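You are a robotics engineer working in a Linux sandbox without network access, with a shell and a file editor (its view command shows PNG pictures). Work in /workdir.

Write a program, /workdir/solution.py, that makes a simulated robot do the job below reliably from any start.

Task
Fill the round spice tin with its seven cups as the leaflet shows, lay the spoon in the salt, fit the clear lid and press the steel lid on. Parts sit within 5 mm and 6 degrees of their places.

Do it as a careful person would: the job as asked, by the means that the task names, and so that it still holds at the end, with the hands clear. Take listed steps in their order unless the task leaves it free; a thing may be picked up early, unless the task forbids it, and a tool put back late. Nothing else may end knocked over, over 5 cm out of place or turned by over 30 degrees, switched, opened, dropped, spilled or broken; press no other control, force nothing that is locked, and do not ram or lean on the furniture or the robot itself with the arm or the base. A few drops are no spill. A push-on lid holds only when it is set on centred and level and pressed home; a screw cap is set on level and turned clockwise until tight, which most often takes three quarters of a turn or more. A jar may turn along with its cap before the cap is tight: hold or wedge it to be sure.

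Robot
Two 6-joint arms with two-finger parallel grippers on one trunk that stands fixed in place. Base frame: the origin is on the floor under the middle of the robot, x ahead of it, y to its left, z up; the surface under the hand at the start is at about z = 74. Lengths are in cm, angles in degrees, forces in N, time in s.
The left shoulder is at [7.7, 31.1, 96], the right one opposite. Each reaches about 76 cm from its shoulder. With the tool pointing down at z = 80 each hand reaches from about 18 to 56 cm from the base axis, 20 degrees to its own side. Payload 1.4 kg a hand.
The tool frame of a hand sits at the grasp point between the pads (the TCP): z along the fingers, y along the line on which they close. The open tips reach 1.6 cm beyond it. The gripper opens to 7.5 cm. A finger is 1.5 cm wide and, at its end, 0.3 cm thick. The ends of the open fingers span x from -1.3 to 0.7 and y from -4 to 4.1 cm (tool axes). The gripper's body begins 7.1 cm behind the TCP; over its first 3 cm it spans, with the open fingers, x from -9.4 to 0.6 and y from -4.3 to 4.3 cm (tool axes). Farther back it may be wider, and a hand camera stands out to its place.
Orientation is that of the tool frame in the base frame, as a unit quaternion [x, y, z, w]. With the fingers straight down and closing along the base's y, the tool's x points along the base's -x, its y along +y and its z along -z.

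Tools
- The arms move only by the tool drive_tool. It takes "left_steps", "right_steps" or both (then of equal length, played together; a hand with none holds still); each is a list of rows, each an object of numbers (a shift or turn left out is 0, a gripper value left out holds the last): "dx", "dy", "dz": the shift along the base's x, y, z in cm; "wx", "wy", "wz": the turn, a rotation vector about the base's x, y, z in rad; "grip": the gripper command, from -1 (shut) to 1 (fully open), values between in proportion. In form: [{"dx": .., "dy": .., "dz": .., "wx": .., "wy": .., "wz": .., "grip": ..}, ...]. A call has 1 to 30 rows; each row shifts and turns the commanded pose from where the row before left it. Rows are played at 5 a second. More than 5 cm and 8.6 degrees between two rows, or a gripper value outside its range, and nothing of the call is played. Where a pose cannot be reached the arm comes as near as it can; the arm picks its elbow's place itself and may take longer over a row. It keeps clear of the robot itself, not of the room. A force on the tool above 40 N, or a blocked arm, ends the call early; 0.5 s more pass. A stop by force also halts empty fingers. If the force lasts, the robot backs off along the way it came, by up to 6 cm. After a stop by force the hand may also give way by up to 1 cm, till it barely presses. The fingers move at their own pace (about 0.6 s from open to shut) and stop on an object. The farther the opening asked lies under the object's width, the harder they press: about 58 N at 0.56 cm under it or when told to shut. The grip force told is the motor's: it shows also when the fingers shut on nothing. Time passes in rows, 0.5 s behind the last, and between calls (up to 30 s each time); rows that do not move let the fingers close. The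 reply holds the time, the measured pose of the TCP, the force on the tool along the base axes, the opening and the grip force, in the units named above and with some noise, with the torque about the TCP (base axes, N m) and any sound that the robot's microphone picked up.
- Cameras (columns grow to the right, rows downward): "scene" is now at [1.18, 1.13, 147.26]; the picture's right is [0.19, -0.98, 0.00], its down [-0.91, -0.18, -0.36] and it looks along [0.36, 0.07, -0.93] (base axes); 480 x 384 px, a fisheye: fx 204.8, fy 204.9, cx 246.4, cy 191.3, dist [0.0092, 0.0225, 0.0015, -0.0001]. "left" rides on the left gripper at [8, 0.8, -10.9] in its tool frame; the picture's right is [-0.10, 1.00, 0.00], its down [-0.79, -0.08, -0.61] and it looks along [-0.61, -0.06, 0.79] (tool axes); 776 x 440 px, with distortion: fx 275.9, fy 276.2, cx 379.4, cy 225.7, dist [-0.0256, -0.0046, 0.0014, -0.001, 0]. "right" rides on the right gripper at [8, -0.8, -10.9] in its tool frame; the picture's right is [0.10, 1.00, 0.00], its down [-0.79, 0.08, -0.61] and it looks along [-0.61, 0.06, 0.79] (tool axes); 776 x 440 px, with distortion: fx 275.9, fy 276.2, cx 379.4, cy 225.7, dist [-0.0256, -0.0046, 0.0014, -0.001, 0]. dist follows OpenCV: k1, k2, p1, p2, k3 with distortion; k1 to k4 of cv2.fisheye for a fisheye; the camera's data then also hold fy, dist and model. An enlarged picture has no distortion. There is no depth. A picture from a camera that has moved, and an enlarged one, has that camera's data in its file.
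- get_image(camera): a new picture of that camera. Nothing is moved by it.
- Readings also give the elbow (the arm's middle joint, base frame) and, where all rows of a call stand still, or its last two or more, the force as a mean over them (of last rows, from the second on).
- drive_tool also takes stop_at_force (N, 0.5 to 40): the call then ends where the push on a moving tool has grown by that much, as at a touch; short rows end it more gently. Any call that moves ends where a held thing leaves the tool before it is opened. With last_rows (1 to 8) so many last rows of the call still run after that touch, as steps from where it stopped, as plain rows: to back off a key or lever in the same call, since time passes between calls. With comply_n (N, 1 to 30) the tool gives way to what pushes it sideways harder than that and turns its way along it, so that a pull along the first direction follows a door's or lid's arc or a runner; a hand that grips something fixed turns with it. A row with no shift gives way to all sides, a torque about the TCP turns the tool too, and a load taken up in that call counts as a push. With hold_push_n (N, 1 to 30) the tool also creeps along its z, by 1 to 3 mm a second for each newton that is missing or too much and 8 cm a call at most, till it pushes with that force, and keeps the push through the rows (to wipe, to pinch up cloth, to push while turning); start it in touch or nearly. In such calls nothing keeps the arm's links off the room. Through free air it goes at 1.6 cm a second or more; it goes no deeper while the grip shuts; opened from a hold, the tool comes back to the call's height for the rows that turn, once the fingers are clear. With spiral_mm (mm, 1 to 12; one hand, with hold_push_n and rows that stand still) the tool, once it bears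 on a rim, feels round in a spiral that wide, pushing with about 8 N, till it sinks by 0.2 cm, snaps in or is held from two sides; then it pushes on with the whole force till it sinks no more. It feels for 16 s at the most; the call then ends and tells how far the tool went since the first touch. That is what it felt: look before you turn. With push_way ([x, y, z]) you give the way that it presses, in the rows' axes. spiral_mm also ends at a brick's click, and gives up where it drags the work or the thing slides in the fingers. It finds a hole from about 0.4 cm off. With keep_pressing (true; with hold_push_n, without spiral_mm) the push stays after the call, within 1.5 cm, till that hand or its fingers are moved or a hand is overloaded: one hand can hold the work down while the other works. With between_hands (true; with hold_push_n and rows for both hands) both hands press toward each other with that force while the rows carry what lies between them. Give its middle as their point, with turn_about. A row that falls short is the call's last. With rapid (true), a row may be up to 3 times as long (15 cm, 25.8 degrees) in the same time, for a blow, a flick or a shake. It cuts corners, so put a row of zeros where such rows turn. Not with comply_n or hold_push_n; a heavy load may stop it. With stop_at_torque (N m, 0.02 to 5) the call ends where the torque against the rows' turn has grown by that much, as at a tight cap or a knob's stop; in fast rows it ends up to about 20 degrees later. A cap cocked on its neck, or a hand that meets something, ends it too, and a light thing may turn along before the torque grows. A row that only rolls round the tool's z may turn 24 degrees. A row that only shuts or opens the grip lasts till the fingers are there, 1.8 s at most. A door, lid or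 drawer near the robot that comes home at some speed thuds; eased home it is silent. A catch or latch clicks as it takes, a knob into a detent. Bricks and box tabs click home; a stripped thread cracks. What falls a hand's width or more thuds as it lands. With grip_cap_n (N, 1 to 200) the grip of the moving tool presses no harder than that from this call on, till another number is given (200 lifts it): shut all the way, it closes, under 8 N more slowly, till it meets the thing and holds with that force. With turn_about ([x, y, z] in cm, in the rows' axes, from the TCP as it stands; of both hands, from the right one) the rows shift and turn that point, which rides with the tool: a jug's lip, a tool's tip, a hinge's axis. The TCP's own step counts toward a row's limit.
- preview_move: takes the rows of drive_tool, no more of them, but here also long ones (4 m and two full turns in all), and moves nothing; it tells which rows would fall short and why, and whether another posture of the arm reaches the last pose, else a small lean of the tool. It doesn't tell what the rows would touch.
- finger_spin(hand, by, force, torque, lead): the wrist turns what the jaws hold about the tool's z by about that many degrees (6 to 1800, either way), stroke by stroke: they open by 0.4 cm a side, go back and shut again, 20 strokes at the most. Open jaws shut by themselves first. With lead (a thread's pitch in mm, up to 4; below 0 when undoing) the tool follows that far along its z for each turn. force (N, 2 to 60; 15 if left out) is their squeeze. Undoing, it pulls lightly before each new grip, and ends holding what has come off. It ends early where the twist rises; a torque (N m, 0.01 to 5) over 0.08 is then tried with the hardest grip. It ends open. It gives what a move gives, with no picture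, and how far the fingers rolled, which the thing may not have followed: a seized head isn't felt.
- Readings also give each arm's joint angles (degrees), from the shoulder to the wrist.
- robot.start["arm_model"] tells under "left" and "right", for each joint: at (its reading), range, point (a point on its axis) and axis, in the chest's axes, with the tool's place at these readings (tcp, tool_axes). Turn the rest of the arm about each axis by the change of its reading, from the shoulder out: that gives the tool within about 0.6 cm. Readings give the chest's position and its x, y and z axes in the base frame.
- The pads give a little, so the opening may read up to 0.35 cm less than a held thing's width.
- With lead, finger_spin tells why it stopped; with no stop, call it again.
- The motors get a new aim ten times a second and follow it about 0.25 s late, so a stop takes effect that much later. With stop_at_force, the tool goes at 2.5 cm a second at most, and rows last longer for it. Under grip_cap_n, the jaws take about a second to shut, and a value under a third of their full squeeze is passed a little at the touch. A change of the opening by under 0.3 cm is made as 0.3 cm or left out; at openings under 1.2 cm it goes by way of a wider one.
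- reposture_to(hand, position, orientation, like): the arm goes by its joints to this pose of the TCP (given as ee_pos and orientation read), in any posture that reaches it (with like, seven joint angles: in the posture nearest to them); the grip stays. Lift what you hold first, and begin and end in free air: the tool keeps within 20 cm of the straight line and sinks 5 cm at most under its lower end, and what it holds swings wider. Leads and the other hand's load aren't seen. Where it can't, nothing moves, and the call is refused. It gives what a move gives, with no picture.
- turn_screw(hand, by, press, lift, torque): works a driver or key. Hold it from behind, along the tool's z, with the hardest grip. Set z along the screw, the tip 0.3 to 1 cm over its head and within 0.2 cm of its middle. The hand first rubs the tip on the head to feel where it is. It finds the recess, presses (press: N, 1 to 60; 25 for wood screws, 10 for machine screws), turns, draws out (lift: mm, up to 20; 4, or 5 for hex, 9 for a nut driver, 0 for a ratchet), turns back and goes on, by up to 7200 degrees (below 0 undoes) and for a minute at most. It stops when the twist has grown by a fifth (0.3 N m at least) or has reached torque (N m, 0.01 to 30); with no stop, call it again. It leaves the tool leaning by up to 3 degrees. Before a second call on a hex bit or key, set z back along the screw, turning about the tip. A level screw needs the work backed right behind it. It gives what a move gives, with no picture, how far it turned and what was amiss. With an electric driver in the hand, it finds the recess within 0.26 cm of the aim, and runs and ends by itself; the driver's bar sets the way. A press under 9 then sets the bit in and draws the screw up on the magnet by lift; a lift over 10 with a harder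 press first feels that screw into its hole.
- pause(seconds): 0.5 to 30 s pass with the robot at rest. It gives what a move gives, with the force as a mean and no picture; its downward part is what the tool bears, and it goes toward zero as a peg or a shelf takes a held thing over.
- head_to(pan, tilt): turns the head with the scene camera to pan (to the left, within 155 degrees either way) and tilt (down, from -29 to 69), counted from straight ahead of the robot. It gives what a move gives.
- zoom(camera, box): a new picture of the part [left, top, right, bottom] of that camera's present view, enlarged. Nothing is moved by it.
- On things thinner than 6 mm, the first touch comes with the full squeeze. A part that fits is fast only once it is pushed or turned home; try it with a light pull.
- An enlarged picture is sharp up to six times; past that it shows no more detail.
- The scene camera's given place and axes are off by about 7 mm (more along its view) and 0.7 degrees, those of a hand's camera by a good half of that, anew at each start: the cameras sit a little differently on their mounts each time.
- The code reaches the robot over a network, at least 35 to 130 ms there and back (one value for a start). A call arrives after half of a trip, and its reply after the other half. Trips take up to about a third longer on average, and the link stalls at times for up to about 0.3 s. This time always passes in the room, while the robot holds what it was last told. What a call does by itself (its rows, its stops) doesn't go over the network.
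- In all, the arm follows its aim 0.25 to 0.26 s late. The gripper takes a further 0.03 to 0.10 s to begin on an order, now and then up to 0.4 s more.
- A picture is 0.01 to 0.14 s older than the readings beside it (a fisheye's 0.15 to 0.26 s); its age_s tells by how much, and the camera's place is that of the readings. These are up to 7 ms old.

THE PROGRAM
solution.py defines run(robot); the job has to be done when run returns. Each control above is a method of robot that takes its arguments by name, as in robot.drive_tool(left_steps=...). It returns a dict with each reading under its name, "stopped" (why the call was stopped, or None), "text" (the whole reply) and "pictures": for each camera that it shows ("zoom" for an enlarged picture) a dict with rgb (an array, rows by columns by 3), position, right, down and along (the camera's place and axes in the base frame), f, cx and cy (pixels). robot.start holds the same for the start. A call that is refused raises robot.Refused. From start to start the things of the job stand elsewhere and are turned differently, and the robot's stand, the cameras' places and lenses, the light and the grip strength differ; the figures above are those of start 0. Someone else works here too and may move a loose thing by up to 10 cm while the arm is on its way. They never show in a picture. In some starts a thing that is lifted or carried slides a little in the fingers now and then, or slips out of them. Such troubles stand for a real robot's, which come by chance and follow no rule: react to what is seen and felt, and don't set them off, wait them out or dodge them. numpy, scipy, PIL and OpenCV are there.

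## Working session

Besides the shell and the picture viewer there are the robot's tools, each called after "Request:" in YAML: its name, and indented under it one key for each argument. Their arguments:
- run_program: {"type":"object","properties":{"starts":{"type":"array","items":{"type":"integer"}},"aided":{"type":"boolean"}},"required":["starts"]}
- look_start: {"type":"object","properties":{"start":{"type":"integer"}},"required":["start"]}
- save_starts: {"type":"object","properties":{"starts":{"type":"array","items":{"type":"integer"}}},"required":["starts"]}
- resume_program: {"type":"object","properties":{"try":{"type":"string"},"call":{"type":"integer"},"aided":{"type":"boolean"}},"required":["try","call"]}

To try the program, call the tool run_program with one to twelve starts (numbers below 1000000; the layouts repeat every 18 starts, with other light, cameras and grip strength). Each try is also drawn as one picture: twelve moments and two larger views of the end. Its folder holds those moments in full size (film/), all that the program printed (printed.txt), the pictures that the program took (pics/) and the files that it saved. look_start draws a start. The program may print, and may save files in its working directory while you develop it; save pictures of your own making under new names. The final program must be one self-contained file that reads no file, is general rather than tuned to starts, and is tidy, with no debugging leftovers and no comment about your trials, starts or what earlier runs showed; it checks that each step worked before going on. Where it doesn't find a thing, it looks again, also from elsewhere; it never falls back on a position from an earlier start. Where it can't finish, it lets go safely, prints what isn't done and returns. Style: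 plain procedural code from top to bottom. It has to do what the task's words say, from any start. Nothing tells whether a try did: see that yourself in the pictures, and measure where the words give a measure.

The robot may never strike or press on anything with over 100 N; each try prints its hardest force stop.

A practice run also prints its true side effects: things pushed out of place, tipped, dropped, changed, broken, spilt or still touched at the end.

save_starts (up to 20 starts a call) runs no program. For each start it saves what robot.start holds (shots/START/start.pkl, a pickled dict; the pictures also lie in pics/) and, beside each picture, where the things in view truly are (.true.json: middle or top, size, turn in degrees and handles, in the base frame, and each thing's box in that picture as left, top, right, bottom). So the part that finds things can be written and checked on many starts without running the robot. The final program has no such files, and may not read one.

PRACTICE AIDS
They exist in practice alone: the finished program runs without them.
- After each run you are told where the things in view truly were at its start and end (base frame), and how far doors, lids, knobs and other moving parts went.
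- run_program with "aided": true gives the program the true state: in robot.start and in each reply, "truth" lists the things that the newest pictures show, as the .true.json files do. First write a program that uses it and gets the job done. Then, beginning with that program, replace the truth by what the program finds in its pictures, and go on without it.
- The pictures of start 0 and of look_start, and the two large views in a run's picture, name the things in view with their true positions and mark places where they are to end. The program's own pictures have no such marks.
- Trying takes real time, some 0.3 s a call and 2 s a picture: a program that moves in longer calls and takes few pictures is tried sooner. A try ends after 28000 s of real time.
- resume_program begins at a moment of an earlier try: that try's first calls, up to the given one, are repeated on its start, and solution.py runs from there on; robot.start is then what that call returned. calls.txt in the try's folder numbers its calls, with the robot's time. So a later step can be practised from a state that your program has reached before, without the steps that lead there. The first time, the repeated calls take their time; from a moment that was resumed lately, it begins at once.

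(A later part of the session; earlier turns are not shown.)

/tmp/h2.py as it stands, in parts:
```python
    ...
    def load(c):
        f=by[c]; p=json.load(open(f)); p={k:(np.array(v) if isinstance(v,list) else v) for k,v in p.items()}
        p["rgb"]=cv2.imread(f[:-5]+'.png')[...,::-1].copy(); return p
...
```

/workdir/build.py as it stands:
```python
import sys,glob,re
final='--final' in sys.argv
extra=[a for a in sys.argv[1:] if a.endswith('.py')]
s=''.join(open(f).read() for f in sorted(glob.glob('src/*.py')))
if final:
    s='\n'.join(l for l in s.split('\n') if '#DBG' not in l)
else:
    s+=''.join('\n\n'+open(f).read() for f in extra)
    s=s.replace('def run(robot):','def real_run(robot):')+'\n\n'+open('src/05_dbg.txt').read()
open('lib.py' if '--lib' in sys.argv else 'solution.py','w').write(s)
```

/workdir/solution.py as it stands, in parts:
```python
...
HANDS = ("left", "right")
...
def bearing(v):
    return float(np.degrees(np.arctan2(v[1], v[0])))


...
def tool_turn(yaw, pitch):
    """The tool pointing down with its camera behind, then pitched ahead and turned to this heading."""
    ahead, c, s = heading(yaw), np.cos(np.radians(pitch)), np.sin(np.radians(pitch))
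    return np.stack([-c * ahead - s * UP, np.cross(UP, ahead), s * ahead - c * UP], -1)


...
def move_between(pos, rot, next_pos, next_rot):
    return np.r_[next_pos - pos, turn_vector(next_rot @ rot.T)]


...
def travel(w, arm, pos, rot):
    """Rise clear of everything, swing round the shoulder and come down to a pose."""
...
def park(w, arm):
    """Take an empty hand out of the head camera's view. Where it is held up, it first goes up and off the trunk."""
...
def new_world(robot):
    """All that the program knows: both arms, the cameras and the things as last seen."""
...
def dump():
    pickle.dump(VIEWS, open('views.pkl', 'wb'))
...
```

Request:
run_program:
  starts: [90110,90111,90112,90113,90114,90115,90116,90117,90118,90119,90120,90121]

```text
start 90110: the program ran to its end; ended at 1161 s after 943 calls; force stops 0; side effects: none; picture: runs/070_start90110/film.png
truly, at the start (base frame, cm): round spice tin middle [53.5, -2.0, 77.4], turned -90.0 degrees; salt cup middle [50.0, 17.5, 76.8], turned -90.0 degrees; turmeric cup middle [41.0, 26.5, 76.8], turned -90.0 degrees; chilli cup middle [59.0, 35.5, 76.8], turned -90.0 degrees; fennel cup middle [59.0, 17.5, 76.8], turned -90.0 degrees; mustard cup middle [52.9, 43.2, 76.0], turned -12.0 degrees; coriander cup middle [41.3, 40.3, 76.8], turned -9.0 degrees; cumin cup middle [63.4, 27.3, 76.8], turned -18.0 degrees; little spice spoon middle [39.7, 12.3, 75.0], turned 157.0 degrees; clear inner lid middle [39.7, -49.3, 75.5], turned 8.0 degrees; spice tin lid middle [54.7, -24.9, 76.1], turned 91.0 degrees; square beech board middle [50.0, 26.5, 74.4], turned -90.0 degrees; grey drying mat middle [50.0, -33.4, 74.2], turned -89.0 degrees
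truly, at the end (base frame, cm): round spice tin middle [53.5, -2.0, 77.4], turned -90.0 degrees; salt cup middle [53.7, -1.9, 76.3], turned -102.0 degrees; turmeric cup middle [59.5, -2.0, 76.3], turned -136.0 degrees; chilli cup middle [56.4, 3.0, 76.3], turned -71.0 degrees; fennel cup middle [50.6, 2.9, 76.3], turned -135.0 degrees; mustard cup middle [47.8, -2.0, 76.3], turned -29.0 degrees; coriander cup middle [50.6, -6.8, 76.3], turned -59.0 degrees; little spice spoon middle [53.7, -2.1, 76.9], turned -87.0 degrees; clear inner lid middle [53.6, -2.0, 79.3], turned 132.0 degrees; spice tin lid middle [53.5, -2.0, 81.4], turned 115.0 degrees
A move was cut short: stopped in row 5 (right hand): the held thing left the tool; the commanded pose is now the measured one
Done.

start 90111: the program ran to its end; ended at 887 s after 730 calls; force stops 0; side effects: none; picture: runs/070_start90111/film.png
truly, at the start (base frame, cm): round spice tin middle [43.5, -2.0, 77.4], turned -90.0 degrees; salt cup middle [40.0, 17.5, 76.8], turned -90.0 degrees; turmeric cup middle [29.5, 27.7, 76.8], turned 2.0 degrees; chilli cup middle [58.4, 36.9, 76.0], turned -141.0 degrees; fennel cup middle [49.0, 17.5, 76.8], turned -90.0 degrees; mustard cup middle [37.0, 41.7, 76.5], turned 172.0 degrees; coriander cup middle [27.6, 42.9, 76.4], turned -69.0 degrees; cumin cup middle [58.4, 24.2, 76.0], turned 138.0 degrees; little spice spoon middle [34.4, 17.5, 75.2], turned -90.0 degrees; clear inner lid middle [37.0, -45.9, 75.5], turned 67.0 degrees; spice tin lid middle [42.9, -24.3, 76.1], turned 86.0 degrees; square beech board middle [40.0, 26.5, 74.4], turned -90.0 degrees; grey drying mat middle [37.6, -32.5, 74.2], turned -94.0 degrees
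truly, at the end (base frame, cm): round spice tin middle [43.5, -2.0, 77.4], turned -90.0 degrees; salt cup middle [43.5, -1.9, 76.3], turned -106.0 degrees; turmeric cup middle [49.1, -2.2, 76.3], turned -74.0 degrees; chilli cup middle [46.5, 3.1, 76.3], turned -107.0 degrees; fennel cup middle [40.6, 2.9, 76.3], turned -136.0 degrees; mustard cup middle [37.8, -1.9, 76.3], turned 141.0 degrees; coriander cup middle [40.6, -6.8, 76.3], turned -50.0 degrees; cumin cup middle [46.3, -6.9, 76.3], turned 68.0 degrees; little spice spoon middle [43.5, -1.9, 76.9], turned -91.0 degrees; clear inner lid middle [43.5, -2.0, 79.3], turned 103.0 degrees; spice tin lid middle [43.5, -2.0, 81.4], turned 111.0 degrees; grey drying mat middle [37.6, -32.5, 74.2], turned -94.0 degrees; square beech board middle [40.0, 26.5, 74.4], turned -90.0 degrees
Done.

start 90112: the program ran to its end; ended at 1437 s after 1107 calls; force stops 0; side effects: none; picture: runs/070_start90112/film.png
truly, at the start (base frame, cm): round spice tin middle [43.5, -7.0, 77.4], turned -90.0 degrees; salt cup middle [25.2, 21.7, 76.6], turned 74.0 degrees; turmeric cup middle [49.9, 37.2, 76.5], turned -21.0 degrees; chilli cup middle [56.2, 28.6, 76.4], turned -114.0 degrees; fennel cup middle [49.0, 12.5, 76.8], turned -90.0 degrees; mustard cup middle [30.2, 32.1, 76.8], turned -147.0 degrees; coriander cup middle [38.8, 21.2, 76.8], turned 44.0 degrees; cumin cup middle [57.4, 14.9, 76.0], turned -79.0 degrees; little spice spoon middle [30.2, 6.4, 75.0], turned -117.0 degrees; clear inner lid middle [30.8, -51.6, 75.5], turned 17.0 degrees; spice tin lid middle [44.8, -28.9, 76.1], turned 94.0 degrees; square beech board middle [40.0, 21.5, 74.4], turned -90.0 degrees; grey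 drying mat middle [40.7, -37.8, 74.2], turned -86.0 degrees; spice tin leaflet middle [73.7, -8.1, 87.3], turned -90.0 degrees
truly, at the end (base frame, cm): round spice tin middle [43.5, -7.0, 77.4], turned -90.0 degrees; salt cup middle [43.4, -7.0, 76.3], turned 61.0 degrees; turmeric cup middle [49.3, -7.1, 76.3], turned -49.0 degrees; chilli cup middle [46.3, -2.1, 76.3], turned -78.0 degrees; fennel cup middle [40.6, -2.1, 76.3], turned -165.0 degrees; mustard cup middle [37.7, -7.0, 76.3], turned -105.0 degrees; coriander cup middle [40.6, -11.8, 76.3], turned 4.0 degrees; cumin cup middle [46.5, -11.9, 76.3], turned -143.0 degrees; little spice spoon middle [43.5, -7.0, 76.9], turned -89.0 degrees; spice tin lid middle [43.5, -7.0, 81.4], turned 130.0 degrees; grey drying mat middle [40.7, -37.8, 74.2], turned -86.0 degrees
A move was cut short: the arm would meet the robot itself
A move was cut short: the arm would meet the robot itself
A move was cut short: the arm would meet the robot itself
A move was cut short: the arm would meet the robot itself
Done.

start 90113: the program ran to its end; ended at 1326 s after 1075 calls; force stops 0; side effects: none; picture: runs/070_start90113/film.png
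truly, at the start (base frame, cm): round spice tin middle [51.3, -13.3, 77.4], turned -85.0 degrees; salt cup middle [39.3, 0.8, 76.5], turned 168.0 degrees; turmeric cup middle [38.3, 19.4, 76.8], turned 0.0 degrees; chilli cup middle [65.1, 26.8, 76.6], turned -36.0 degrees; fennel cup middle [59.0, 7.5, 76.8], turned -90.0 degrees; mustard cup middle [39.8, 29.1, 76.8], turned 52.0 degrees; coriander cup middle [49.7, 20.9, 76.8], turned 39.0 degrees; cumin cup middle [66.2, 16.0, 76.4], turned 127.0 degrees; little spice spoon middle [50.5, 9.7, 75.2], turned -30.0 degrees; clear inner lid middle [52.4, -57.7, 75.5], turned -178.0 degrees; spice tin lid middle [57.1, -37.8, 76.1], turned 81.0 degrees; grey drying mat middle [51.0, -45.4, 74.2], turned -99.0 degrees; square beech board middle [50.0, 16.5, 74.4], turned -90.0 degrees
truly, at the end (base frame, cm): round spice tin middle [51.4, -13.2, 77.4], turned -85.0 degrees; salt cup middle [51.4, -13.3, 76.3], turned 143.0 degrees; turmeric cup middle [57.2, -13.4, 76.3], turned -64.0 degrees; chilli cup middle [54.2, -8.2, 76.3], turned -39.0 degrees; fennel cup middle [48.7, -8.2, 76.3], turned -51.0 degrees; mustard cup middle [45.7, -13.4, 76.3], turned -10.0 degrees; coriander cup middle [48.5, -18.3, 76.3], turned 25.0 degrees; little spice spoon middle [51.4, -13.2, 76.9], turned -90.0 degrees; clear inner lid middle [51.4, -13.3, 79.3], turned -128.0 degrees; spice tin lid middle [51.4, -13.2, 81.4], turned 111.0 degrees; grey drying mat middle [51.0, -45.4, 74.2], turned -99.0 degrees
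Done.

start 90114: the program ran to its end; ended at 1302 s after 998 calls; force stops 0; side effects: none; picture: runs/070_start90114/film.png
truly, at the start (base frame, cm): round spice tin middle [51.7, -24.2, 77.4], turned -88.0 degrees; salt cup middle [50.0, -2.5, 76.8], turned -90.0 degrees; turmeric cup middle [41.0, 6.5, 76.8], turned -90.0 degrees; chilli cup middle [68.3, 16.8, 76.0], turned -66.0 degrees; fennel cup middle [59.0, -2.5, 76.8], turned -90.0 degrees; mustard cup middle [58.5, 4.7, 76.8], turned -100.0 degrees; coriander cup middle [51.9, 12.9, 76.8], turned -103.0 degrees; cumin cup middle [68.9, 7.4, 76.0], turned 161.0 degrees; little spice spoon middle [44.4, -8.1, 74.7], turned -1.0 degrees; clear inner lid middle [50.5, -69.1, 75.5], turned 147.0 degrees; spice tin lid middle [56.0, -46.8, 76.1], turned 178.0 degrees; square beech board middle [50.0, 6.5, 74.4], turned -90.0 degrees
truly, at the end (base frame, cm): round spice tin middle [51.7, -24.2, 77.4], turned -88.0 degrees; salt cup middle [51.8, -24.4, 76.3], turned -112.0 degrees; turmeric cup middle [57.4, -24.3, 76.3], turned -149.0 degrees; fennel cup middle [48.9, -19.2, 76.3], turned -25.0 degrees; mustard cup middle [46.1, -24.2, 76.3], turned -144.0 degrees; coriander cup middle [49.0, -29.1, 76.3], turned -147.0 degrees; little spice spoon middle [51.6, -24.4, 76.9], turned -90.0 degrees; spice tin lid middle [51.7, -24.2, 81.4], turned -152.0 degrees; grey drying mat middle [52.6, -58.9, 74.2], turned -94.0 degrees
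A move was cut short: stopped in row 6 (right hand): the held thing left the tool; the commanded pose is now the measured one
Done.

start 90115: the program ran to its end; ended at 1153 s after 929 calls; force stops 0; side effects: none; picture: runs/070_start90115/film.png
truly, at the start (base frame, cm): round spice tin middle [50.5, -23.7, 77.4], turned -90.0 degrees; salt cup middle [49.9, -0.6, 76.8], turned -90.0 degrees; turmeric cup middle [38.6, 10.6, 76.8], turned -172.0 degrees; chilli cup middle [70.3, 12.7, 76.0], turned -151.0 degrees; fennel cup middle [63.2, 1.5, 76.8], turned -180.0 degrees; mustard cup middle [38.2, 21.0, 76.8], turned -169.0 degrees; coriander cup middle [50.4, 12.9, 76.8], turned -56.0 degrees; cumin cup middle [58.9, 8.4, 76.8], turned -90.0 degrees; little spice spoon middle [43.1, -4.7, 75.2], turned -128.0 degrees; clear inner lid middle [41.9, -71.8, 75.5], turned 173.0 degrees; spice tin lid middle [53.1, -49.2, 76.1], turned 21.0 degrees; square beech board middle [49.9, 8.4, 74.4], turned -90.0 degrees
truly, at the end (base frame, cm): round spice tin middle [50.6, -23.7, 77.4], turned -90.0 degrees; salt cup middle [50.6, -23.8, 76.3], turned -115.0 degrees; turmeric cup middle [56.4, -23.8, 76.3], turned 123.0 degrees; fennel cup middle [47.7, -18.7, 76.3], turned 80.0 degrees; mustard cup middle [45.0, -23.8, 76.3], turned -173.0 degrees; coriander cup middle [47.7, -28.7, 76.3], turned 9.0 degrees; cumin cup middle [53.4, -28.7, 76.3], turned 124.0 degrees; little spice spoon middle [50.7, -23.9, 76.9], turned -90.0 degrees; spice tin lid middle [50.6, -23.7, 81.4], turned 56.0 degrees; grey drying mat middle [52.5, -56.7, 74.2], turned -92.0 degrees
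Done.

start 90116: the program ran to its end; ended at 1034 s after 862 calls; force stops 0; side effects: none; picture: runs/070_start90116/film.png
truly, at the start (base frame, cm): round spice tin middle [42.0, -10.3, 77.4], turned -91.0 degrees; salt cup middle [40.0, 12.5, 76.8], turned -90.0 degrees; turmeric cup middle [28.5, 21.2, 76.8], turned 93.0 degrees; chilli cup middle [58.5, 21.7, 76.0], turned -122.0 degrees; fennel cup middle [49.0, 12.5, 76.8], turned -90.0 degrees; mustard cup middle [37.6, 22.9, 76.8], turned 61.0 degrees; coriander cup middle [46.5, 30.6, 76.8], turned -142.0 degrees; cumin cup middle [49.0, 21.5, 76.8], turned -90.0 degrees; little spice spoon middle [30.2, 11.2, 75.2], turned -76.0 degrees; clear inner lid middle [30.6, -53.3, 75.5], turned 88.0 degrees; spice tin lid middle [46.0, -32.2, 76.1], turned 92.0 degrees; square beech board middle [40.0, 21.5, 74.4], turned -90.0 degrees; grey drying mat middle [41.4, -40.9, 74.2], turned -88.0 degrees; spice tin leaflet middle [74.0, -9.1, 87.3], turned -99.0 degrees
truly, at the end (base frame, cm): round spice tin middle [42.0, -10.3, 77.4], turned -91.0 degrees; salt cup middle [42.0, -10.3, 76.3], turned -110.0 degrees; turmeric cup middle [47.8, -10.4, 76.3], turned 179.0 degrees; chilli cup middle [44.9, -5.4, 76.3], turned -136.0 degrees; fennel cup middle [39.3, -5.3, 76.3], turned -130.0 degrees; mustard cup middle [36.2, -10.4, 76.3], turned 55.0 degrees; coriander cup middle [39.2, -15.3, 76.3], turned 52.0 degrees; cumin cup middle [45.0, -15.4, 76.3], turned -150.0 degrees; little spice spoon middle [42.0, -10.3, 76.9], turned -89.0 degrees; clear inner lid middle [42.0, -10.2, 79.3], turned -128.0 degrees; spice tin lid middle [42.0, -10.3, 81.4], turned 32.0 degrees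; grey drying mat middle [41.4, -40.9, 74.2], turned -88.0 degrees
Done.

start 90117: the program ran to its end; ended at 1449 s after 1025 calls; force stops 0; side effects: none; picture: runs/070_start90117/film.png
truly, at the start (base frame, cm): round spice tin middle [48.5, -7.0, 77.4], turned -90.0 degrees; salt cup middle [40.9, 6.8, 76.7], turned -108.0 degrees; turmeric cup middle [36.0, 21.5, 76.8], turned -90.0 degrees; chilli cup middle [54.2, 27.2, 76.8], turned -143.0 degrees; fennel cup middle [61.6, 14.1, 76.3], turned 88.0 degrees; mustard cup middle [33.2, 37.5, 76.4], turned -119.0 degrees; coriander cup middle [51.1, 37.5, 76.4], turned 55.0 degrees; cumin cup middle [64.9, 25.6, 76.0], turned -87.0 degrees; little spice spoon middle [31.0, 15.2, 74.9], turned 48.0 degrees; clear inner lid middle [40.9, -55.5, 75.5], turned -106.0 degrees; spice tin lid middle [43.2, -30.8, 76.1], turned -147.0 degrees; square beech board middle [45.0, 21.5, 74.4], turned -90.0 degrees; grey drying mat middle [45.0, -38.1, 74.2], turned -90.0 degrees
truly, at the end (base frame, cm): round spice tin middle [48.5, -7.0, 77.4], turned -90.0 degrees; salt cup middle [48.6, -6.9, 76.3], turned 154.0 degrees; turmeric cup middle [54.3, -7.0, 76.3], turned -163.0 degrees; chilli cup middle [51.5, -2.1, 76.3], turned -162.0 degrees; fennel cup middle [45.9, -2.0, 76.3], turned 128.0 degrees; mustard cup middle [42.9, -7.0, 76.3], turned 133.0 degrees; coriander cup middle [45.7, -11.9, 76.3], turned 17.0 degrees; cumin cup middle [51.3, -12.0, 76.3], turned -42.0 degrees; little spice spoon middle [48.7, -6.8, 76.9], turned -90.0 degrees; clear inner lid middle [48.5, -7.0, 79.3], turned -40.0 degrees; spice tin lid middle [48.5, -7.0, 81.4], turned -117.0 degrees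; grey drying mat middle [45.0, -38.1, 74.2], turned -90.0 degrees
A move was cut short: stopped in row 5 (right hand): the held thing left the tool; the commanded pose is now the measured one
Done.

start 90118: the program ran to its end; ended at 1252 s after 942 calls; force stops 0; side effects: none; picture: runs/070_start90118/film.png
truly, at the start (base frame, cm): round spice tin middle [35.4, -14.4, 77.4], turned -83.0 degrees; salt cup middle [32.6, 1.7, 76.6], turned -6.0 degrees; turmeric cup middle [23.1, 15.4, 76.8], turned 154.0 degrees; chilli cup middle [44.0, 25.5, 76.8], turned -90.0 degrees; fennel cup middle [44.0, 7.5, 76.8], turned -90.0 degrees; mustard cup middle [25.4, 29.8, 76.8], turned -132.0 degrees; coriander cup middle [34.1, 23.0, 76.8], turned 94.0 degrees; cumin cup middle [44.0, 16.5, 76.8], turned -90.0 degrees; little spice spoon middle [20.1, 3.9, 75.0], turned 152.0 degrees; clear inner lid middle [28.7, -58.4, 75.5], turned 85.0 degrees; spice tin lid middle [41.6, -40.2, 76.1], turned 82.0 degrees; square beech board middle [35.0, 16.5, 74.4], turned -90.0 degrees; grey drying mat middle [35.7, -47.9, 74.2], turned -98.0 degrees; spice tin leaflet middle [69.3, -15.4, 87.3], turned -96.0 degrees
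truly, at the end (base frame, cm): round spice tin middle [35.5, -14.4, 77.4], turned -83.0 degrees; salt cup middle [35.6, -14.3, 76.3], turned -107.0 degrees; turmeric cup middle [41.2, -14.4, 76.3], turned 4.0 degrees; chilli cup middle [38.4, -9.5, 76.3], turned -116.0 degrees; fennel cup middle [32.6, -9.1, 76.3], turned -17.0 degrees; mustard cup middle [29.7, -14.3, 76.3], turned -43.0 degrees; coriander cup middle [32.6, -19.2, 76.3], turned 68.0 degrees; cumin cup middle [38.3, -19.5, 76.3], turned -135.0 degrees; little spice spoon middle [35.6, -14.4, 76.9], turned -90.0 degrees; clear inner lid middle [35.5, -14.4, 79.3], turned 166.0 degrees; spice tin lid middle [35.5, -14.4, 81.4], turned 152.0 degrees; grey drying mat middle [35.7, -47.9, 74.2], turned -98.0 degrees
Done.

start 90119: the program ran to its end; ended at 1032 s after 841 calls; force stops 0; side effects: none; picture: runs/070_start90119/film.png
truly, at the start (base frame, cm): round spice tin middle [42.2, -7.8, 77.4], turned -90.0 degrees; salt cup middle [45.1, 13.9, 76.8], turned 178.0 degrees; turmeric cup middle [30.4, 37.0, 76.5], turned 118.0 degrees; chilli cup middle [55.4, 28.9, 76.5], turned 22.0 degrees; fennel cup middle [59.2, 17.0, 76.0], turned -157.0 degrees; mustard cup middle [44.2, 38.4, 76.0], turned 91.0 degrees; coriander cup middle [31.3, 20.5, 76.8], turned -26.0 degrees; cumin cup middle [49.0, 21.5, 76.8], turned -90.0 degrees; little spice spoon middle [32.8, 11.5, 75.2], turned -128.0 degrees; clear inner lid middle [41.3, -52.6, 75.5], turned 168.0 degrees; spice tin lid middle [46.3, -30.6, 76.1], turned 93.0 degrees; square beech board middle [40.0, 21.5, 74.4], turned -90.0 degrees; grey drying mat middle [42.0, -39.3, 74.2], turned -87.0 degrees
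truly, at the end (base frame, cm): round spice tin middle [42.2, -7.8, 77.4], turned -90.0 degrees; salt cup middle [42.2, -7.8, 76.3], turned 152.0 degrees; turmeric cup middle [48.0, -7.9, 76.3], turned 20.0 degrees; chilli cup middle [45.3, -2.7, 76.3], turned 60.0 degrees; fennel cup middle [39.3, -2.9, 76.3], turned 151.0 degrees; mustard cup middle [36.6, -7.8, 76.3], turned 76.0 degrees; coriander cup middle [39.3, -12.7, 76.3], turned -38.0 degrees; cumin cup middle [45.0, -12.6, 76.3], turned -152.0 degrees; little spice spoon middle [42.3, -7.7, 76.9], turned -90.0 degrees; clear inner lid middle [42.2, -7.8, 79.3], turned 87.0 degrees; spice tin lid middle [42.2, -7.8, 81.4], turned 138.0 degrees; grey drying mat middle [42.0, -39.3, 74.2], turned -87.0 degrees
Done.

start 90120: the program ran to its end; ended at 1085 s after 810 calls; force stops 0; side effects: none; picture: runs/070_start90120/film.png
truly, at the start (base frame, cm): round spice tin middle [37.9, -24.8, 77.4], turned -89.0 degrees; salt cup middle [35.0, -2.5, 76.8], turned -90.0 degrees; turmeric cup middle [27.9, 5.0, 76.8], turned 104.0 degrees; chilli cup middle [44.0, 15.5, 76.8], turned -90.0 degrees; fennel cup middle [44.0, -2.5, 76.8], turned -90.0 degrees; mustard cup middle [27.4, 16.0, 76.8], turned -94.0 degrees; coriander cup middle [35.9, 22.4, 76.4], turned -13.0 degrees; cumin cup middle [48.7, 7.0, 76.8], turned -34.0 degrees; little spice spoon middle [21.7, -8.1, 74.5], turned 162.0 degrees; clear inner lid middle [36.4, -68.9, 75.5], turned -113.0 degrees; spice tin lid middle [42.0, -46.5, 76.1], turned 90.0 degrees; square beech board middle [35.0, 6.5, 74.4], turned -90.0 degrees; spice tin leaflet middle [69.3, -25.3, 87.3], turned -83.0 degrees; grey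 drying mat middle [37.2, -55.0, 74.2], turned -90.0 degrees
truly, at the end (base frame, cm): round spice tin middle [37.9, -24.8, 77.4], turned -89.0 degrees; salt cup middle [38.0, -24.8, 76.3], turned -125.0 degrees; turmeric cup middle [43.8, -24.8, 76.3], turned 24.0 degrees; chilli cup middle [40.8, -19.9, 76.3], turned -88.0 degrees; fennel cup middle [35.1, -20.0, 76.3], turned 131.0 degrees; mustard cup middle [32.2, -24.9, 76.3], turned -154.0 degrees; coriander cup middle [35.1, -29.8, 76.3], turned -27.0 degrees; cumin cup middle [40.8, -29.9, 76.3], turned -149.0 degrees; little spice spoon middle [38.0, -24.8, 76.9], turned -90.0 degrees; clear inner lid middle [37.9, -24.8, 79.3], turned -148.0 degrees; spice tin lid middle [37.9, -24.8, 81.4], turned 125.0 degrees; grey drying mat middle [37.2, -55.0, 74.2], turned -90.0 degrees
Done.

start 90121: the program ran to its end; ended at 1311 s after 1035 calls; force stops 0; side effects: none; picture: runs/070_start90121/film.png
truly, at the start (base frame, cm): round spice tin middle [53.5, -12.0, 77.4], turned -90.0 degrees; salt cup middle [57.2, 10.1, 76.8], turned -67.0 degrees; turmeric cup middle [45.0, 15.7, 76.8], turned -110.0 degrees; chilli cup middle [58.7, 21.1, 76.8], turned 94.0 degrees; fennel cup middle [66.6, 14.2, 76.3], turned -4.0 degrees; mustard cup middle [38.7, 24.7, 76.8], turned 64.0 degrees; coriander cup middle [49.5, 32.6, 76.4], turned 10.0 degrees; cumin cup middle [69.8, 24.5, 76.0], turned -133.0 degrees; little spice spoon middle [41.0, 2.3, 74.8], turned 41.0 degrees; clear inner lid middle [41.5, -59.7, 75.5], turned -74.0 degrees; spice tin lid middle [54.0, -32.4, 76.1], turned -91.0 degrees; grey drying mat middle [52.2, -43.2, 74.2], turned -92.0 degrees
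truly, at the end (base frame, cm): round spice tin middle [53.5, -12.0, 77.4], turned -90.0 degrees; salt cup middle [53.7, -11.9, 76.3], turned -107.0 degrees; turmeric cup middle [59.3, -12.1, 76.3], turned -170.0 degrees; mustard cup middle [47.8, -11.9, 76.3], turned -6.0 degrees; coriander cup middle [50.8, -17.0, 76.3], turned -16.0 degrees; little spice spoon middle [53.8, -11.9, 76.9], turned -89.0 degrees; spice tin lid middle [53.5, -12.0, 81.4], turned -66.0 degrees
Done.
```

```bash
cd /workdir; grep -H "STOPPED\|FALLBACK\|TIN AGAIN\|SURVEY FAILED\|Traceback" runs/070*/log.txt | sed 's/the commanded pose is now the measured one//' | cut -c6-200; for d in runs/070*; do echo $d $(grep -c "====" $d/log.txt) $(tail -1 $d/printed.txt); done
```

```text
070_start90110/log.txt: 988.2 v157 STOPPED stopped in row 5 (right hand): the held thing left the tool;  [0.4, -0.6, -0.8] [ 40.83 -47.74  87.55] 
070_start90112/log.txt:  59.8 v7   STOPPED the arm would meet the robot itself [1.6, 3.6, 1.8] [24.78 23.12 81.93] , approached as far as the arm can: row 1 (row 1: the arm would meet the robot's
070_start90112/log.txt: 125.0 v13  STOPPED the arm would meet the robot itself [-0.5, -0.6, 2.7] [23.07 23.78 83.84] , approached as far as the arm can: row 1 (row 1: the arm would meet the robot
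070_start90112/log.txt: 160.9 v19  STOPPED the arm would meet the robot itself [-0.3, 0.7, 1.1] [24.53 23.21 81.33] , approached as far as the arm can: row 2 (row 2: the arm would meet the robot'
070_start90112/log.txt: 198.1 v23  STOPPED the arm would meet the robot itself [1.9, 9.3, 2.1] [23.68 23.54 84.85] , approached as far as the arm can: row 1 (row 1: the arm would meet the robot's
070_start90114/log.txt:1139.1 v169 STOPPED stopped in row 6 (right hand): the held thing left the tool;  [2.3, -0.2, 0.7] [ 52.55 -63.76  88.02] 
070_start90117/log.txt: 622.6 v94  STOPPED stopped in row 5 (right hand): the held thing left the tool;  [0.6, -1.2, 1.7] [35.1  -9.09 87.72] 
runs/070_start90110 14 Done.
runs/070_start90111 10 Done.
runs/070_start90112 19 Done.
runs/070_start90113 16 Done.
runs/070_start90114 16 Done.
runs/070_start90115 15 Done.
runs/070_start90116 13 Done.
runs/070_start90117 17 Done.
runs/070_start90118 15 Done.
runs/070_start90119 13 Done.
runs/070_start90120 12 Done.
runs/070_start90121 16 Done.
```

```bash
cd /workdir && awk '$1<290' runs/070_start90112/log.txt | grep -v "standing\|  fix\|reach \|cups \|fingers\|SURVEY" | awk '!/creep/ || ($1>56 && $1<64) || ($1>120 && $1<128) || ($1>157 && $1<163)' | sed 's/approached as far as the arm can//' | cut -c1-215 | head -90
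```

```text
   9.2 v0   gap 7.50 7.50 0.00 [0.4, 0.6, 0.7]
  20.1 v0   gap 7.50 7.50 0.00 [1.7, -0.7, 1.4]
  20.1 v1   ==== salt cup right pitch 30 yaw 0 w 5.4 [-0.35  0.    0.82] room 0.60 [25.76 21.64 78.4 ] 154 -> [44.69 -7.15 78.6 ] 30 TIN
  49.6 v3   gap 7.50 7.50 0.10 [-1.0, -1.2, 0.7]
  50.9 v3   go 1 [ 0.21 -0.17  0.25] 0.29
  52.1 v4   stage 3.50 0.69 est [25.1  21.42 81.74]
  53.3 v4   go 1 [ 0.01 -0.06  0.21] 0.10
  53.3 v5   stage 3.50 0.16 est [25.77 21.79 81.74]
  53.3 v5   go 0 [-0.   -0.14  0.  ] 0.14
  55.5 v6   stage 1.60 0.37 est [25.65 21.99 80.09]
  57.8 v6   go 2 [ 0.08 -0.01 -0.07] 0.09
  57.8 v7   stage 1.60 0.14 est [25.89 21.6  80.01]
  59.0 v7     creep [ 0.15 -0.01 -0.21] [2.2 4.3 1.4]
  59.8 v7   STOPPED the arm would meet the robot itself [1.6, 3.6, 1.8] [24.78 23.12 81.93] , : row 1 (row 1: the arm would meet the robot's body; short by 0.7 cm and 0.0 degrees)
  61.0 v7     creep [-0.1   0.04  0.2 ] [-0.1 -0.6 -1.4]
  62.0 v7     creep [ 0.21 -0.27 -0.26] [ -3.4 -12.9  -0.1]
  63.1 v7     creep [-0.06  0.24  0.02] [ -3.6 -10.5  -1.9]
  78.7 v7   gap 7.50 7.50 0.00 [0.7, -1.8, 0.0]
  78.7 v8   ==== salt cup right pitch 45 yaw 0 w 5.4 [-0.19  0.    0.96] room 0.60 [25.78 21.66 78.4 ] 140 -> [44.75 -7.17 78.6 ] 30 TIN
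  93.2 v10  NOT SEEN 0.52 [-0.2   1.17  0.05] 5.34
 107.1 v10  gap 7.50 7.50 0.00 [0.4, -0.8, -1.0]
 107.1 v11  ==== salt cup left pitch 20 yaw 0 w 5.4 [-0.56  0.    0.75] room 0.45 [25.79 21.66 78.4 ] -89 -> [44.75 -7.17 78.6 ] -45 TIN
 120.5 v13  gap 7.50 7.50 0.00 [0.7, -0.2, 0.8]
 121.8 v13  go 1 [-0.12 -0.   -0.28] 0.17
 123.0 v13    creep [ 0.03 -0.07  0.09] [-0.1 -0.4  1.5]
 124.2 v13    creep [0.11 0.02 0.03] [0.3 0.1 1.2]
 125.0 v13  STOPPED the arm would meet the robot itself [-0.5, -0.6, 2.7] [23.07 23.78 83.84] , : row 1 (row 1: the arm would meet the robot's body; short by 0.4 cm and 0.0 degrees)
 126.0 v13    creep [-0.07 -0.01 -0.09] [ 0.2 -1.   0.3]
 127.0 v13    creep [-0.03  0.05  0.02] [-0.2  0.3 -0.3]
 139.0 v13  gap 7.50 7.50 0.00 [1.0, -0.8, -0.8]
 139.0 v14  ==== salt cup left pitch 40 yaw 0 w 5.4 [-0.83  0.    0.91] room 0.41 [25.79 21.66 78.4 ] -104 -> [44.75 -7.17 78.6 ] -45 TIN
 152.5 v16  gap 7.50 7.50 0.00 [-0.4, -0.6, 1.8]
 153.9 v16  go 1 [ 0.01 -0.09  0.03] 0.09
 156.3 v17  stage 3.50 0.43 est [25.74 21.37 82.6 ]
 157.4 v17  go 1 [ 0.07  0.13 -0.17] 0.16
 157.4 v18  stage 3.50 0.67 est [25.61 22.18 82.87]
 158.6 v18  go 1 [-0.09  0.07  0.02] 0.11
 158.6 v19  stage 3.50 0.41 est [25.74 22.06 82.05]
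 159.9 v19  go 1 [-0.11  0.03  0.12] 0.12
 160.9 v19  STOPPED the arm would meet the robot itself [-0.3, 0.7, 1.1] [24.53 23.21 81.33] , : row 2 (row 2: the arm would meet the robot's body; short by 0.3 cm and 0.0 degrees)
 161.9 v19    creep [-0.1  -0.03 -0.09] [-1.2 -0.2 -0.6]
 162.9 v19    creep [-0.08 -0.05 -0.1 ] [-0.9  0.  -0.1]
 176.2 v19  gap 7.50 7.50 0.00 [-0.1, -1.5, -1.3]
 176.2 v20  ==== salt cup right pitch 15 yaw 0 w 5.4 [0.22 0.   0.73] room 0.25 [25.69 21.59 78.4 ] 86 -> [44.58 -7.08 78.6 ] 30 TIN
 193.2 v22  gap 7.50 7.50 0.00 [-0.1, 0.6, -0.5]
 194.6 v22  go 1 [0.22 0.23 0.4 ] 0.36
 197.0 v23  stage 3.50 0.28 est [25.54 21.7  82.49]
 197.0 v23  go 0 [ 0.12 -0.09  0.  ] 0.21
 198.1 v23  STOPPED the arm would meet the robot itself [1.9, 9.3, 2.1] [23.68 23.54 84.85] , : row 1 (row 1: the arm would meet the robot's body; short by 0.6 cm and 2.0 degrees)
 215.5 v23  gap 7.50 7.50 0.10 [0.6, -1.2, -0.4]
 215.5 v24  ==== salt cup left pitch 0 yaw 0 w 5.4 [0.45 0.   0.7 ] room 0.60 [25.76 21.66 78.4 ] -64 -> [28.26 -5.73 78.  ] 10 STOP
 230.4 v26  gap 7.50 7.50 0.00 [1.0, 0.4, 0.9]
 231.6 v26  go 1 [0.07 0.08 0.03] 0.11
 235.2 v27  stage 3.50 0.71 est [25.34 22.13 82.73]
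 236.4 v27  go 1 [ 0.07 -0.1   0.16] 0.14
 236.4 v28  stage 3.50 0.38 est [25.55 21.96 81.67]
 237.7 v28  go 1 [ 0.04 -0.2   0.12] 0.21
 239.7 v29  stage 1.60 0.44 est [25.47 21.99 79.84]
 244.0 v29  go 4 [-0.04  0.04 -0.01] 0.06
 244.0 v30  stage 1.60 0.13 est [25.81 21.54 79.92]
 250.5 v30  gap 0 5.23 16.20 [0.4, -1.2, -0.7]
 259.2 v31     held [-0.51  0.01  0.02] [-2.61  1.76  0.  ] cover 0.88 5.23
 267.4 v31  ground [ 0.23 -0.01  0.28] time: 267.4|left_ee_pos: [27.59, -5.51, 78.86]|left_orientation: [-0.088, 0.996, 0.028, 0.013]|left_ft_force: [1.9, -1.8, 2.1]|left_mean force: [-0.32, 0.99, 2.66]|left_torque:
 269.2 v31  gap 7.40 7.42 0.00 [0.0, -0.3, 0.2]
 289.4 v31  gap 7.50 7.42 0.20 [1.7, 1.1, 0.3]
 289.4 v32  ==== salt cup right pitch 15 yaw 0 w 5.4 [0.22 0.   0.73] room 0.60 [29.06 -5.63 78.  ] 120 -> [44.49 -7.05 78.6 ] 30 TIN
```

```bash
cd /workdir && python3 build.py && python3 - <<'E'
src=open('solution.py').read()
src+='''

import re, json
def real_run(robot):
    w = new_world(robot)
    out = []
    for hand in HANDS: park(w, w[hand])
    for hand in HANDS:
        arm = w[hand]
        side = np.sign(arm["shoulder"][1])
        travel(w, arm, np.array([36, 10 * side, 92]), tool_turn(-30 * side, 0))
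        for y in (-20, -8, 4, 14, 23, 32, 42):
            if y * side < -24: continue
            for z in (76, 80, 84, 88):
                for dyaw, pitch in ((0, 0), (0, 25), (0, 45), (70, 0), (70, 30), (-70, 0), (-70, 30), (0, -25)):
                    end = np.array([22.0, y, z])
                    yaw = bearing(end - arm["shoulder"]) + dyaw
                    rot = tool_turn(yaw, pitch)
                    first = move_between(arm["pos"], arm["rot"], np.array([31.0, y, z]), rot)
                    rows = [dict(zip(("dx", "dy", "dz", "wx", "wy", "wz"), first.tolist()))] + [{"dx": -0.6}] * 29
                    try:
                        text = robot.preview_move(**{hand + "_steps": rows})["text"]
                    except robot.Refused as e:
                        text = "refused " + str(e)
                    out.append([hand, y, z, yaw, pitch, text[-400:]])
        park(w, arm)
    json.dump(out, open("probe.json", "w"))
'''
open('solution.py','w').write(src)
E
```

```text
(no output)
```

Request:
resume_program:
  try: "070_start90112"
  call: 1

```text
start 90112: the program ran to its end; ended at 96 s after 403 calls; force stops 0; side effects: none; picture: runs/071_start90112/film.png
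truly, at the start (base frame, cm): round spice tin middle [43.5, -7.0, 77.4], turned -90.0 degrees; salt cup middle [25.2, 21.7, 76.6], turned 74.0 degrees; turmeric cup middle [49.9, 37.2, 76.5], turned -21.0 degrees; chilli cup middle [56.2, 28.6, 76.4], turned -114.0 degrees; fennel cup middle [49.0, 12.5, 76.8], turned -90.0 degrees; mustard cup middle [30.2, 32.1, 76.8], turned -147.0 degrees; coriander cup middle [38.8, 21.2, 76.8], turned 44.0 degrees; cumin cup middle [57.4, 14.9, 76.0], turned -79.0 degrees; little spice spoon middle [30.2, 6.4, 75.0], turned -117.0 degrees; clear inner lid middle [30.8, -51.6, 75.5], turned 17.0 degrees; spice tin lid middle [44.8, -28.9, 76.1], turned 94.0 degrees; square beech board middle [40.0, 21.5, 74.4], turned -90.0 degrees; grey drying mat middle [40.7, -37.8, 74.2], turned -86.0 degrees; spice tin leaflet middle [73.7, -8.1, 87.3], turned -90.0 degrees
truly, at the end (base frame, cm): round spice tin middle [43.5, -7.0, 77.4], turned -90.0 degrees; salt cup middle [25.2, 21.7, 76.6], turned 74.0 degrees; turmeric cup middle [49.9, 37.2, 76.5], turned -21.0 degrees; chilli cup middle [56.2, 28.6, 76.4], turned -114.0 degrees; fennel cup middle [49.0, 12.5, 76.8], turned -90.0 degrees; mustard cup middle [30.2, 32.1, 76.8], turned -147.0 degrees; coriander cup middle [38.8, 21.2, 76.8], turned 44.0 degrees; cumin cup middle [57.4, 14.9, 76.0], turned -79.0 degrees; clear inner lid middle [30.8, -51.6, 75.5], turned 17.0 degrees; spice tin lid middle [44.8, -28.9, 76.1], turned 94.0 degrees; grey drying mat middle [40.7, -37.8, 74.2], turned -86.0 degrees
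```

```bash
cd /workdir && python3 build.py && python3 - <<'E'
import json,re
D=json.load(open('runs/071_start90112/probe.json'))
print(len(D))
from collections import defaultdict
T=defaultdict(list)
for hand,y,z,yaw,pitch,t in D:
    m=re.search(r'\(row (\d+): ([^;]*);',t)
    if not m: s='  ok  '
    else:
        x=31-0.6*(int(m.group(1))-1)
        s='%4.1f%s '%(x,'B' if "robot's body" in m.group(2) else 'j' if 'joint' in m.group(2) else 's' if 'meet' in m.group(2) else 'r')
    T[hand,y,z].append(s)
print('(0,0) (0,25) (0,45) (70,0) (70,30) (-70,0) (-70,30) (0,-25)')
for k,v in T.items(): print('%5s %3d %d'%k,' '.join(v))
E
```

```text
384
(0,0) (0,25) (0,45) (70,0) (70,30) (-70,0) (-70,30) (0,-25)
 left -20 76 31.0j  22.6B  23.2B  31.0j  31.0B  31.0j  31.0r  31.0j 
 left -20 80 31.0j  22.6B  23.2B  31.0j  31.0B  31.0j  31.0r  31.0j 
 left -20 84 31.0j  20.8B  21.4B  31.0j  17.8B  31.0j  31.0r  31.0j 
 left -20 88 31.0j  13.6B  13.6B  31.0j  31.0r  31.0j  31.0j  31.0j 
 left  -8 76 22.0B  22.6B  23.2B  16.6B  31.0B  26.8B  23.8B  31.0j 
 left  -8 80 22.0B  22.6B  23.2B  16.6B  31.0B  26.8B  21.4B  31.0j 
 left  -8 84 20.2B  20.8B  22.0B  16.6B  17.8B  21.4B  20.2B  31.0j 
 left  -8 88   ok     ok     ok     ok     ok     ok     ok   31.0j 
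 left   4 76 21.4B  23.2B  24.4B  17.8B  30.4B  26.2B  23.8B  20.2B 
 left   4 80 21.4B  22.6B  24.4B  17.8B  30.4B  26.2B  22.0B  20.2B 
 left   4 84 20.2B  20.8B  24.4B  17.2B  18.4B  21.4B  20.2B  31.0j 
 left   4 88   ok     ok     ok     ok     ok     ok     ok   31.0j 
 left  14 76 20.8B  26.2B  26.8B  19.0B  29.8B  25.6B  23.8B  19.0B 
 left  14 80 20.8B  24.4B  26.8B  19.0B  29.8B  25.6B  22.0B  19.6B 
 left  14 84 19.6B  20.2B  26.8B  18.4B  19.6B  21.4B  20.2B  19.6B 
 left  14 88   ok   19.0B  20.2B    ok     ok     ok     ok     ok  
 left  23 76 19.0B  29.2B  30.4B  20.2B  27.4B  22.6B  22.6B  17.2B 
 left  23 80 19.0B  27.4B  30.4B  20.2B  27.4B  22.6B  22.0B  18.4B 
 left  23 84 20.2B  23.8B  30.4B  19.6B  20.8B  20.8B  20.8B  18.4B 
 left  23 88 19.6B  25.0B  24.4B  16.0B  16.6B  13.6B  16.6B    ok  
 left  32 76 20.2B  29.8B  31.0B  22.0B  22.6B  21.4B  23.2B  15.4B 
 left  32 80 20.8B  28.6B  31.0B  22.0B  22.6B  21.4B  23.2B  17.2B 
 left  32 84 22.0B  25.0B  31.0B  20.2B  20.8B  20.2B  20.8B  17.8B 
 left  32 88 21.4B  26.8B  25.6B  17.8B  19.0B  17.8B  18.4B  16.0B 
 left  42 76 17.8B  28.6B  29.2B  22.6B  22.6B  19.6B  22.0B  14.2B 
 left  42 80 14.2B  26.2B  29.8B  22.6B  22.0B  19.6B  22.0B  14.2B 
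 left  42 84 16.6B  20.8B  29.8B  21.4B  20.8B  19.0B  19.6B  14.2B 
 left  42 88 15.4B  23.2B  22.6B    ok     ok     ok     ok     ok  
right -20 76 19.6B  28.0B  29.2B  23.8B  23.2B  20.2B  28.6B  17.8B 
right -20 80 19.6B  26.8B  29.2B  23.8B  22.0B  20.2B  28.6B  19.0B 
right -20 84 19.0B  22.0B  29.2B  21.4B  20.2B  19.0B  20.2B  19.0B 
right -20 88 17.8B  23.8B  23.2B  13.6B    ok   13.6B  13.6B    ok  
right  -8 76 21.4B  24.4B  25.0B  26.2B  23.8B  18.4B  31.0B  19.6B 
right  -8 80 21.4B  23.2B  25.6B  26.2B  22.0B  18.4B  30.4B  19.6B 
right  -8 84 20.2B  20.8B  25.0B  22.0B  20.8B  17.8B  19.0B  19.6B 
right  -8 88   ok     ok   14.2B    ok     ok     ok     ok   31.0j 
right   4 76 22.0B  22.6B  23.8B  26.8B  23.8B  17.2B  31.0B  31.0j 
right   4 80 22.0B  22.6B  23.8B  26.8B  22.0B  17.2B  31.0B  31.0j 
right   4 84 20.2B  20.8B  22.6B  22.0B  20.2B  17.2B  18.4B  31.0j 
right   4 88   ok     ok     ok     ok     ok     ok     ok   31.0j 
right  14 76 31.0r  22.6B  23.2B  26.8B  23.8B  16.6B  31.0B  31.0j 
right  14 80 31.0j  22.6B  23.2B  26.8B  21.4B  16.6B  31.0B  31.0j 
right  14 84 31.0j  20.8B  22.0B  21.4B  20.2B  31.0j  17.8B  31.0j 
right  14 88 31.0j    ok     ok   31.0j    ok   31.0j    ok   31.0j 
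right  23 76 31.0j  22.6B  23.2B  31.0j  31.0r  31.0j  31.0r  31.0j 
right  23 80 31.0j  22.6B  23.2B  31.0j  31.0r  31.0j  31.0r  31.0j 
right  23 84 31.0j  20.8B  22.0B  31.0j  31.0r  31.0j  31.0r  31.0j 
right  23 88 31.0j  31.0r  13.6B  31.0j  31.0j  31.0j  31.0r  31.0j 
```

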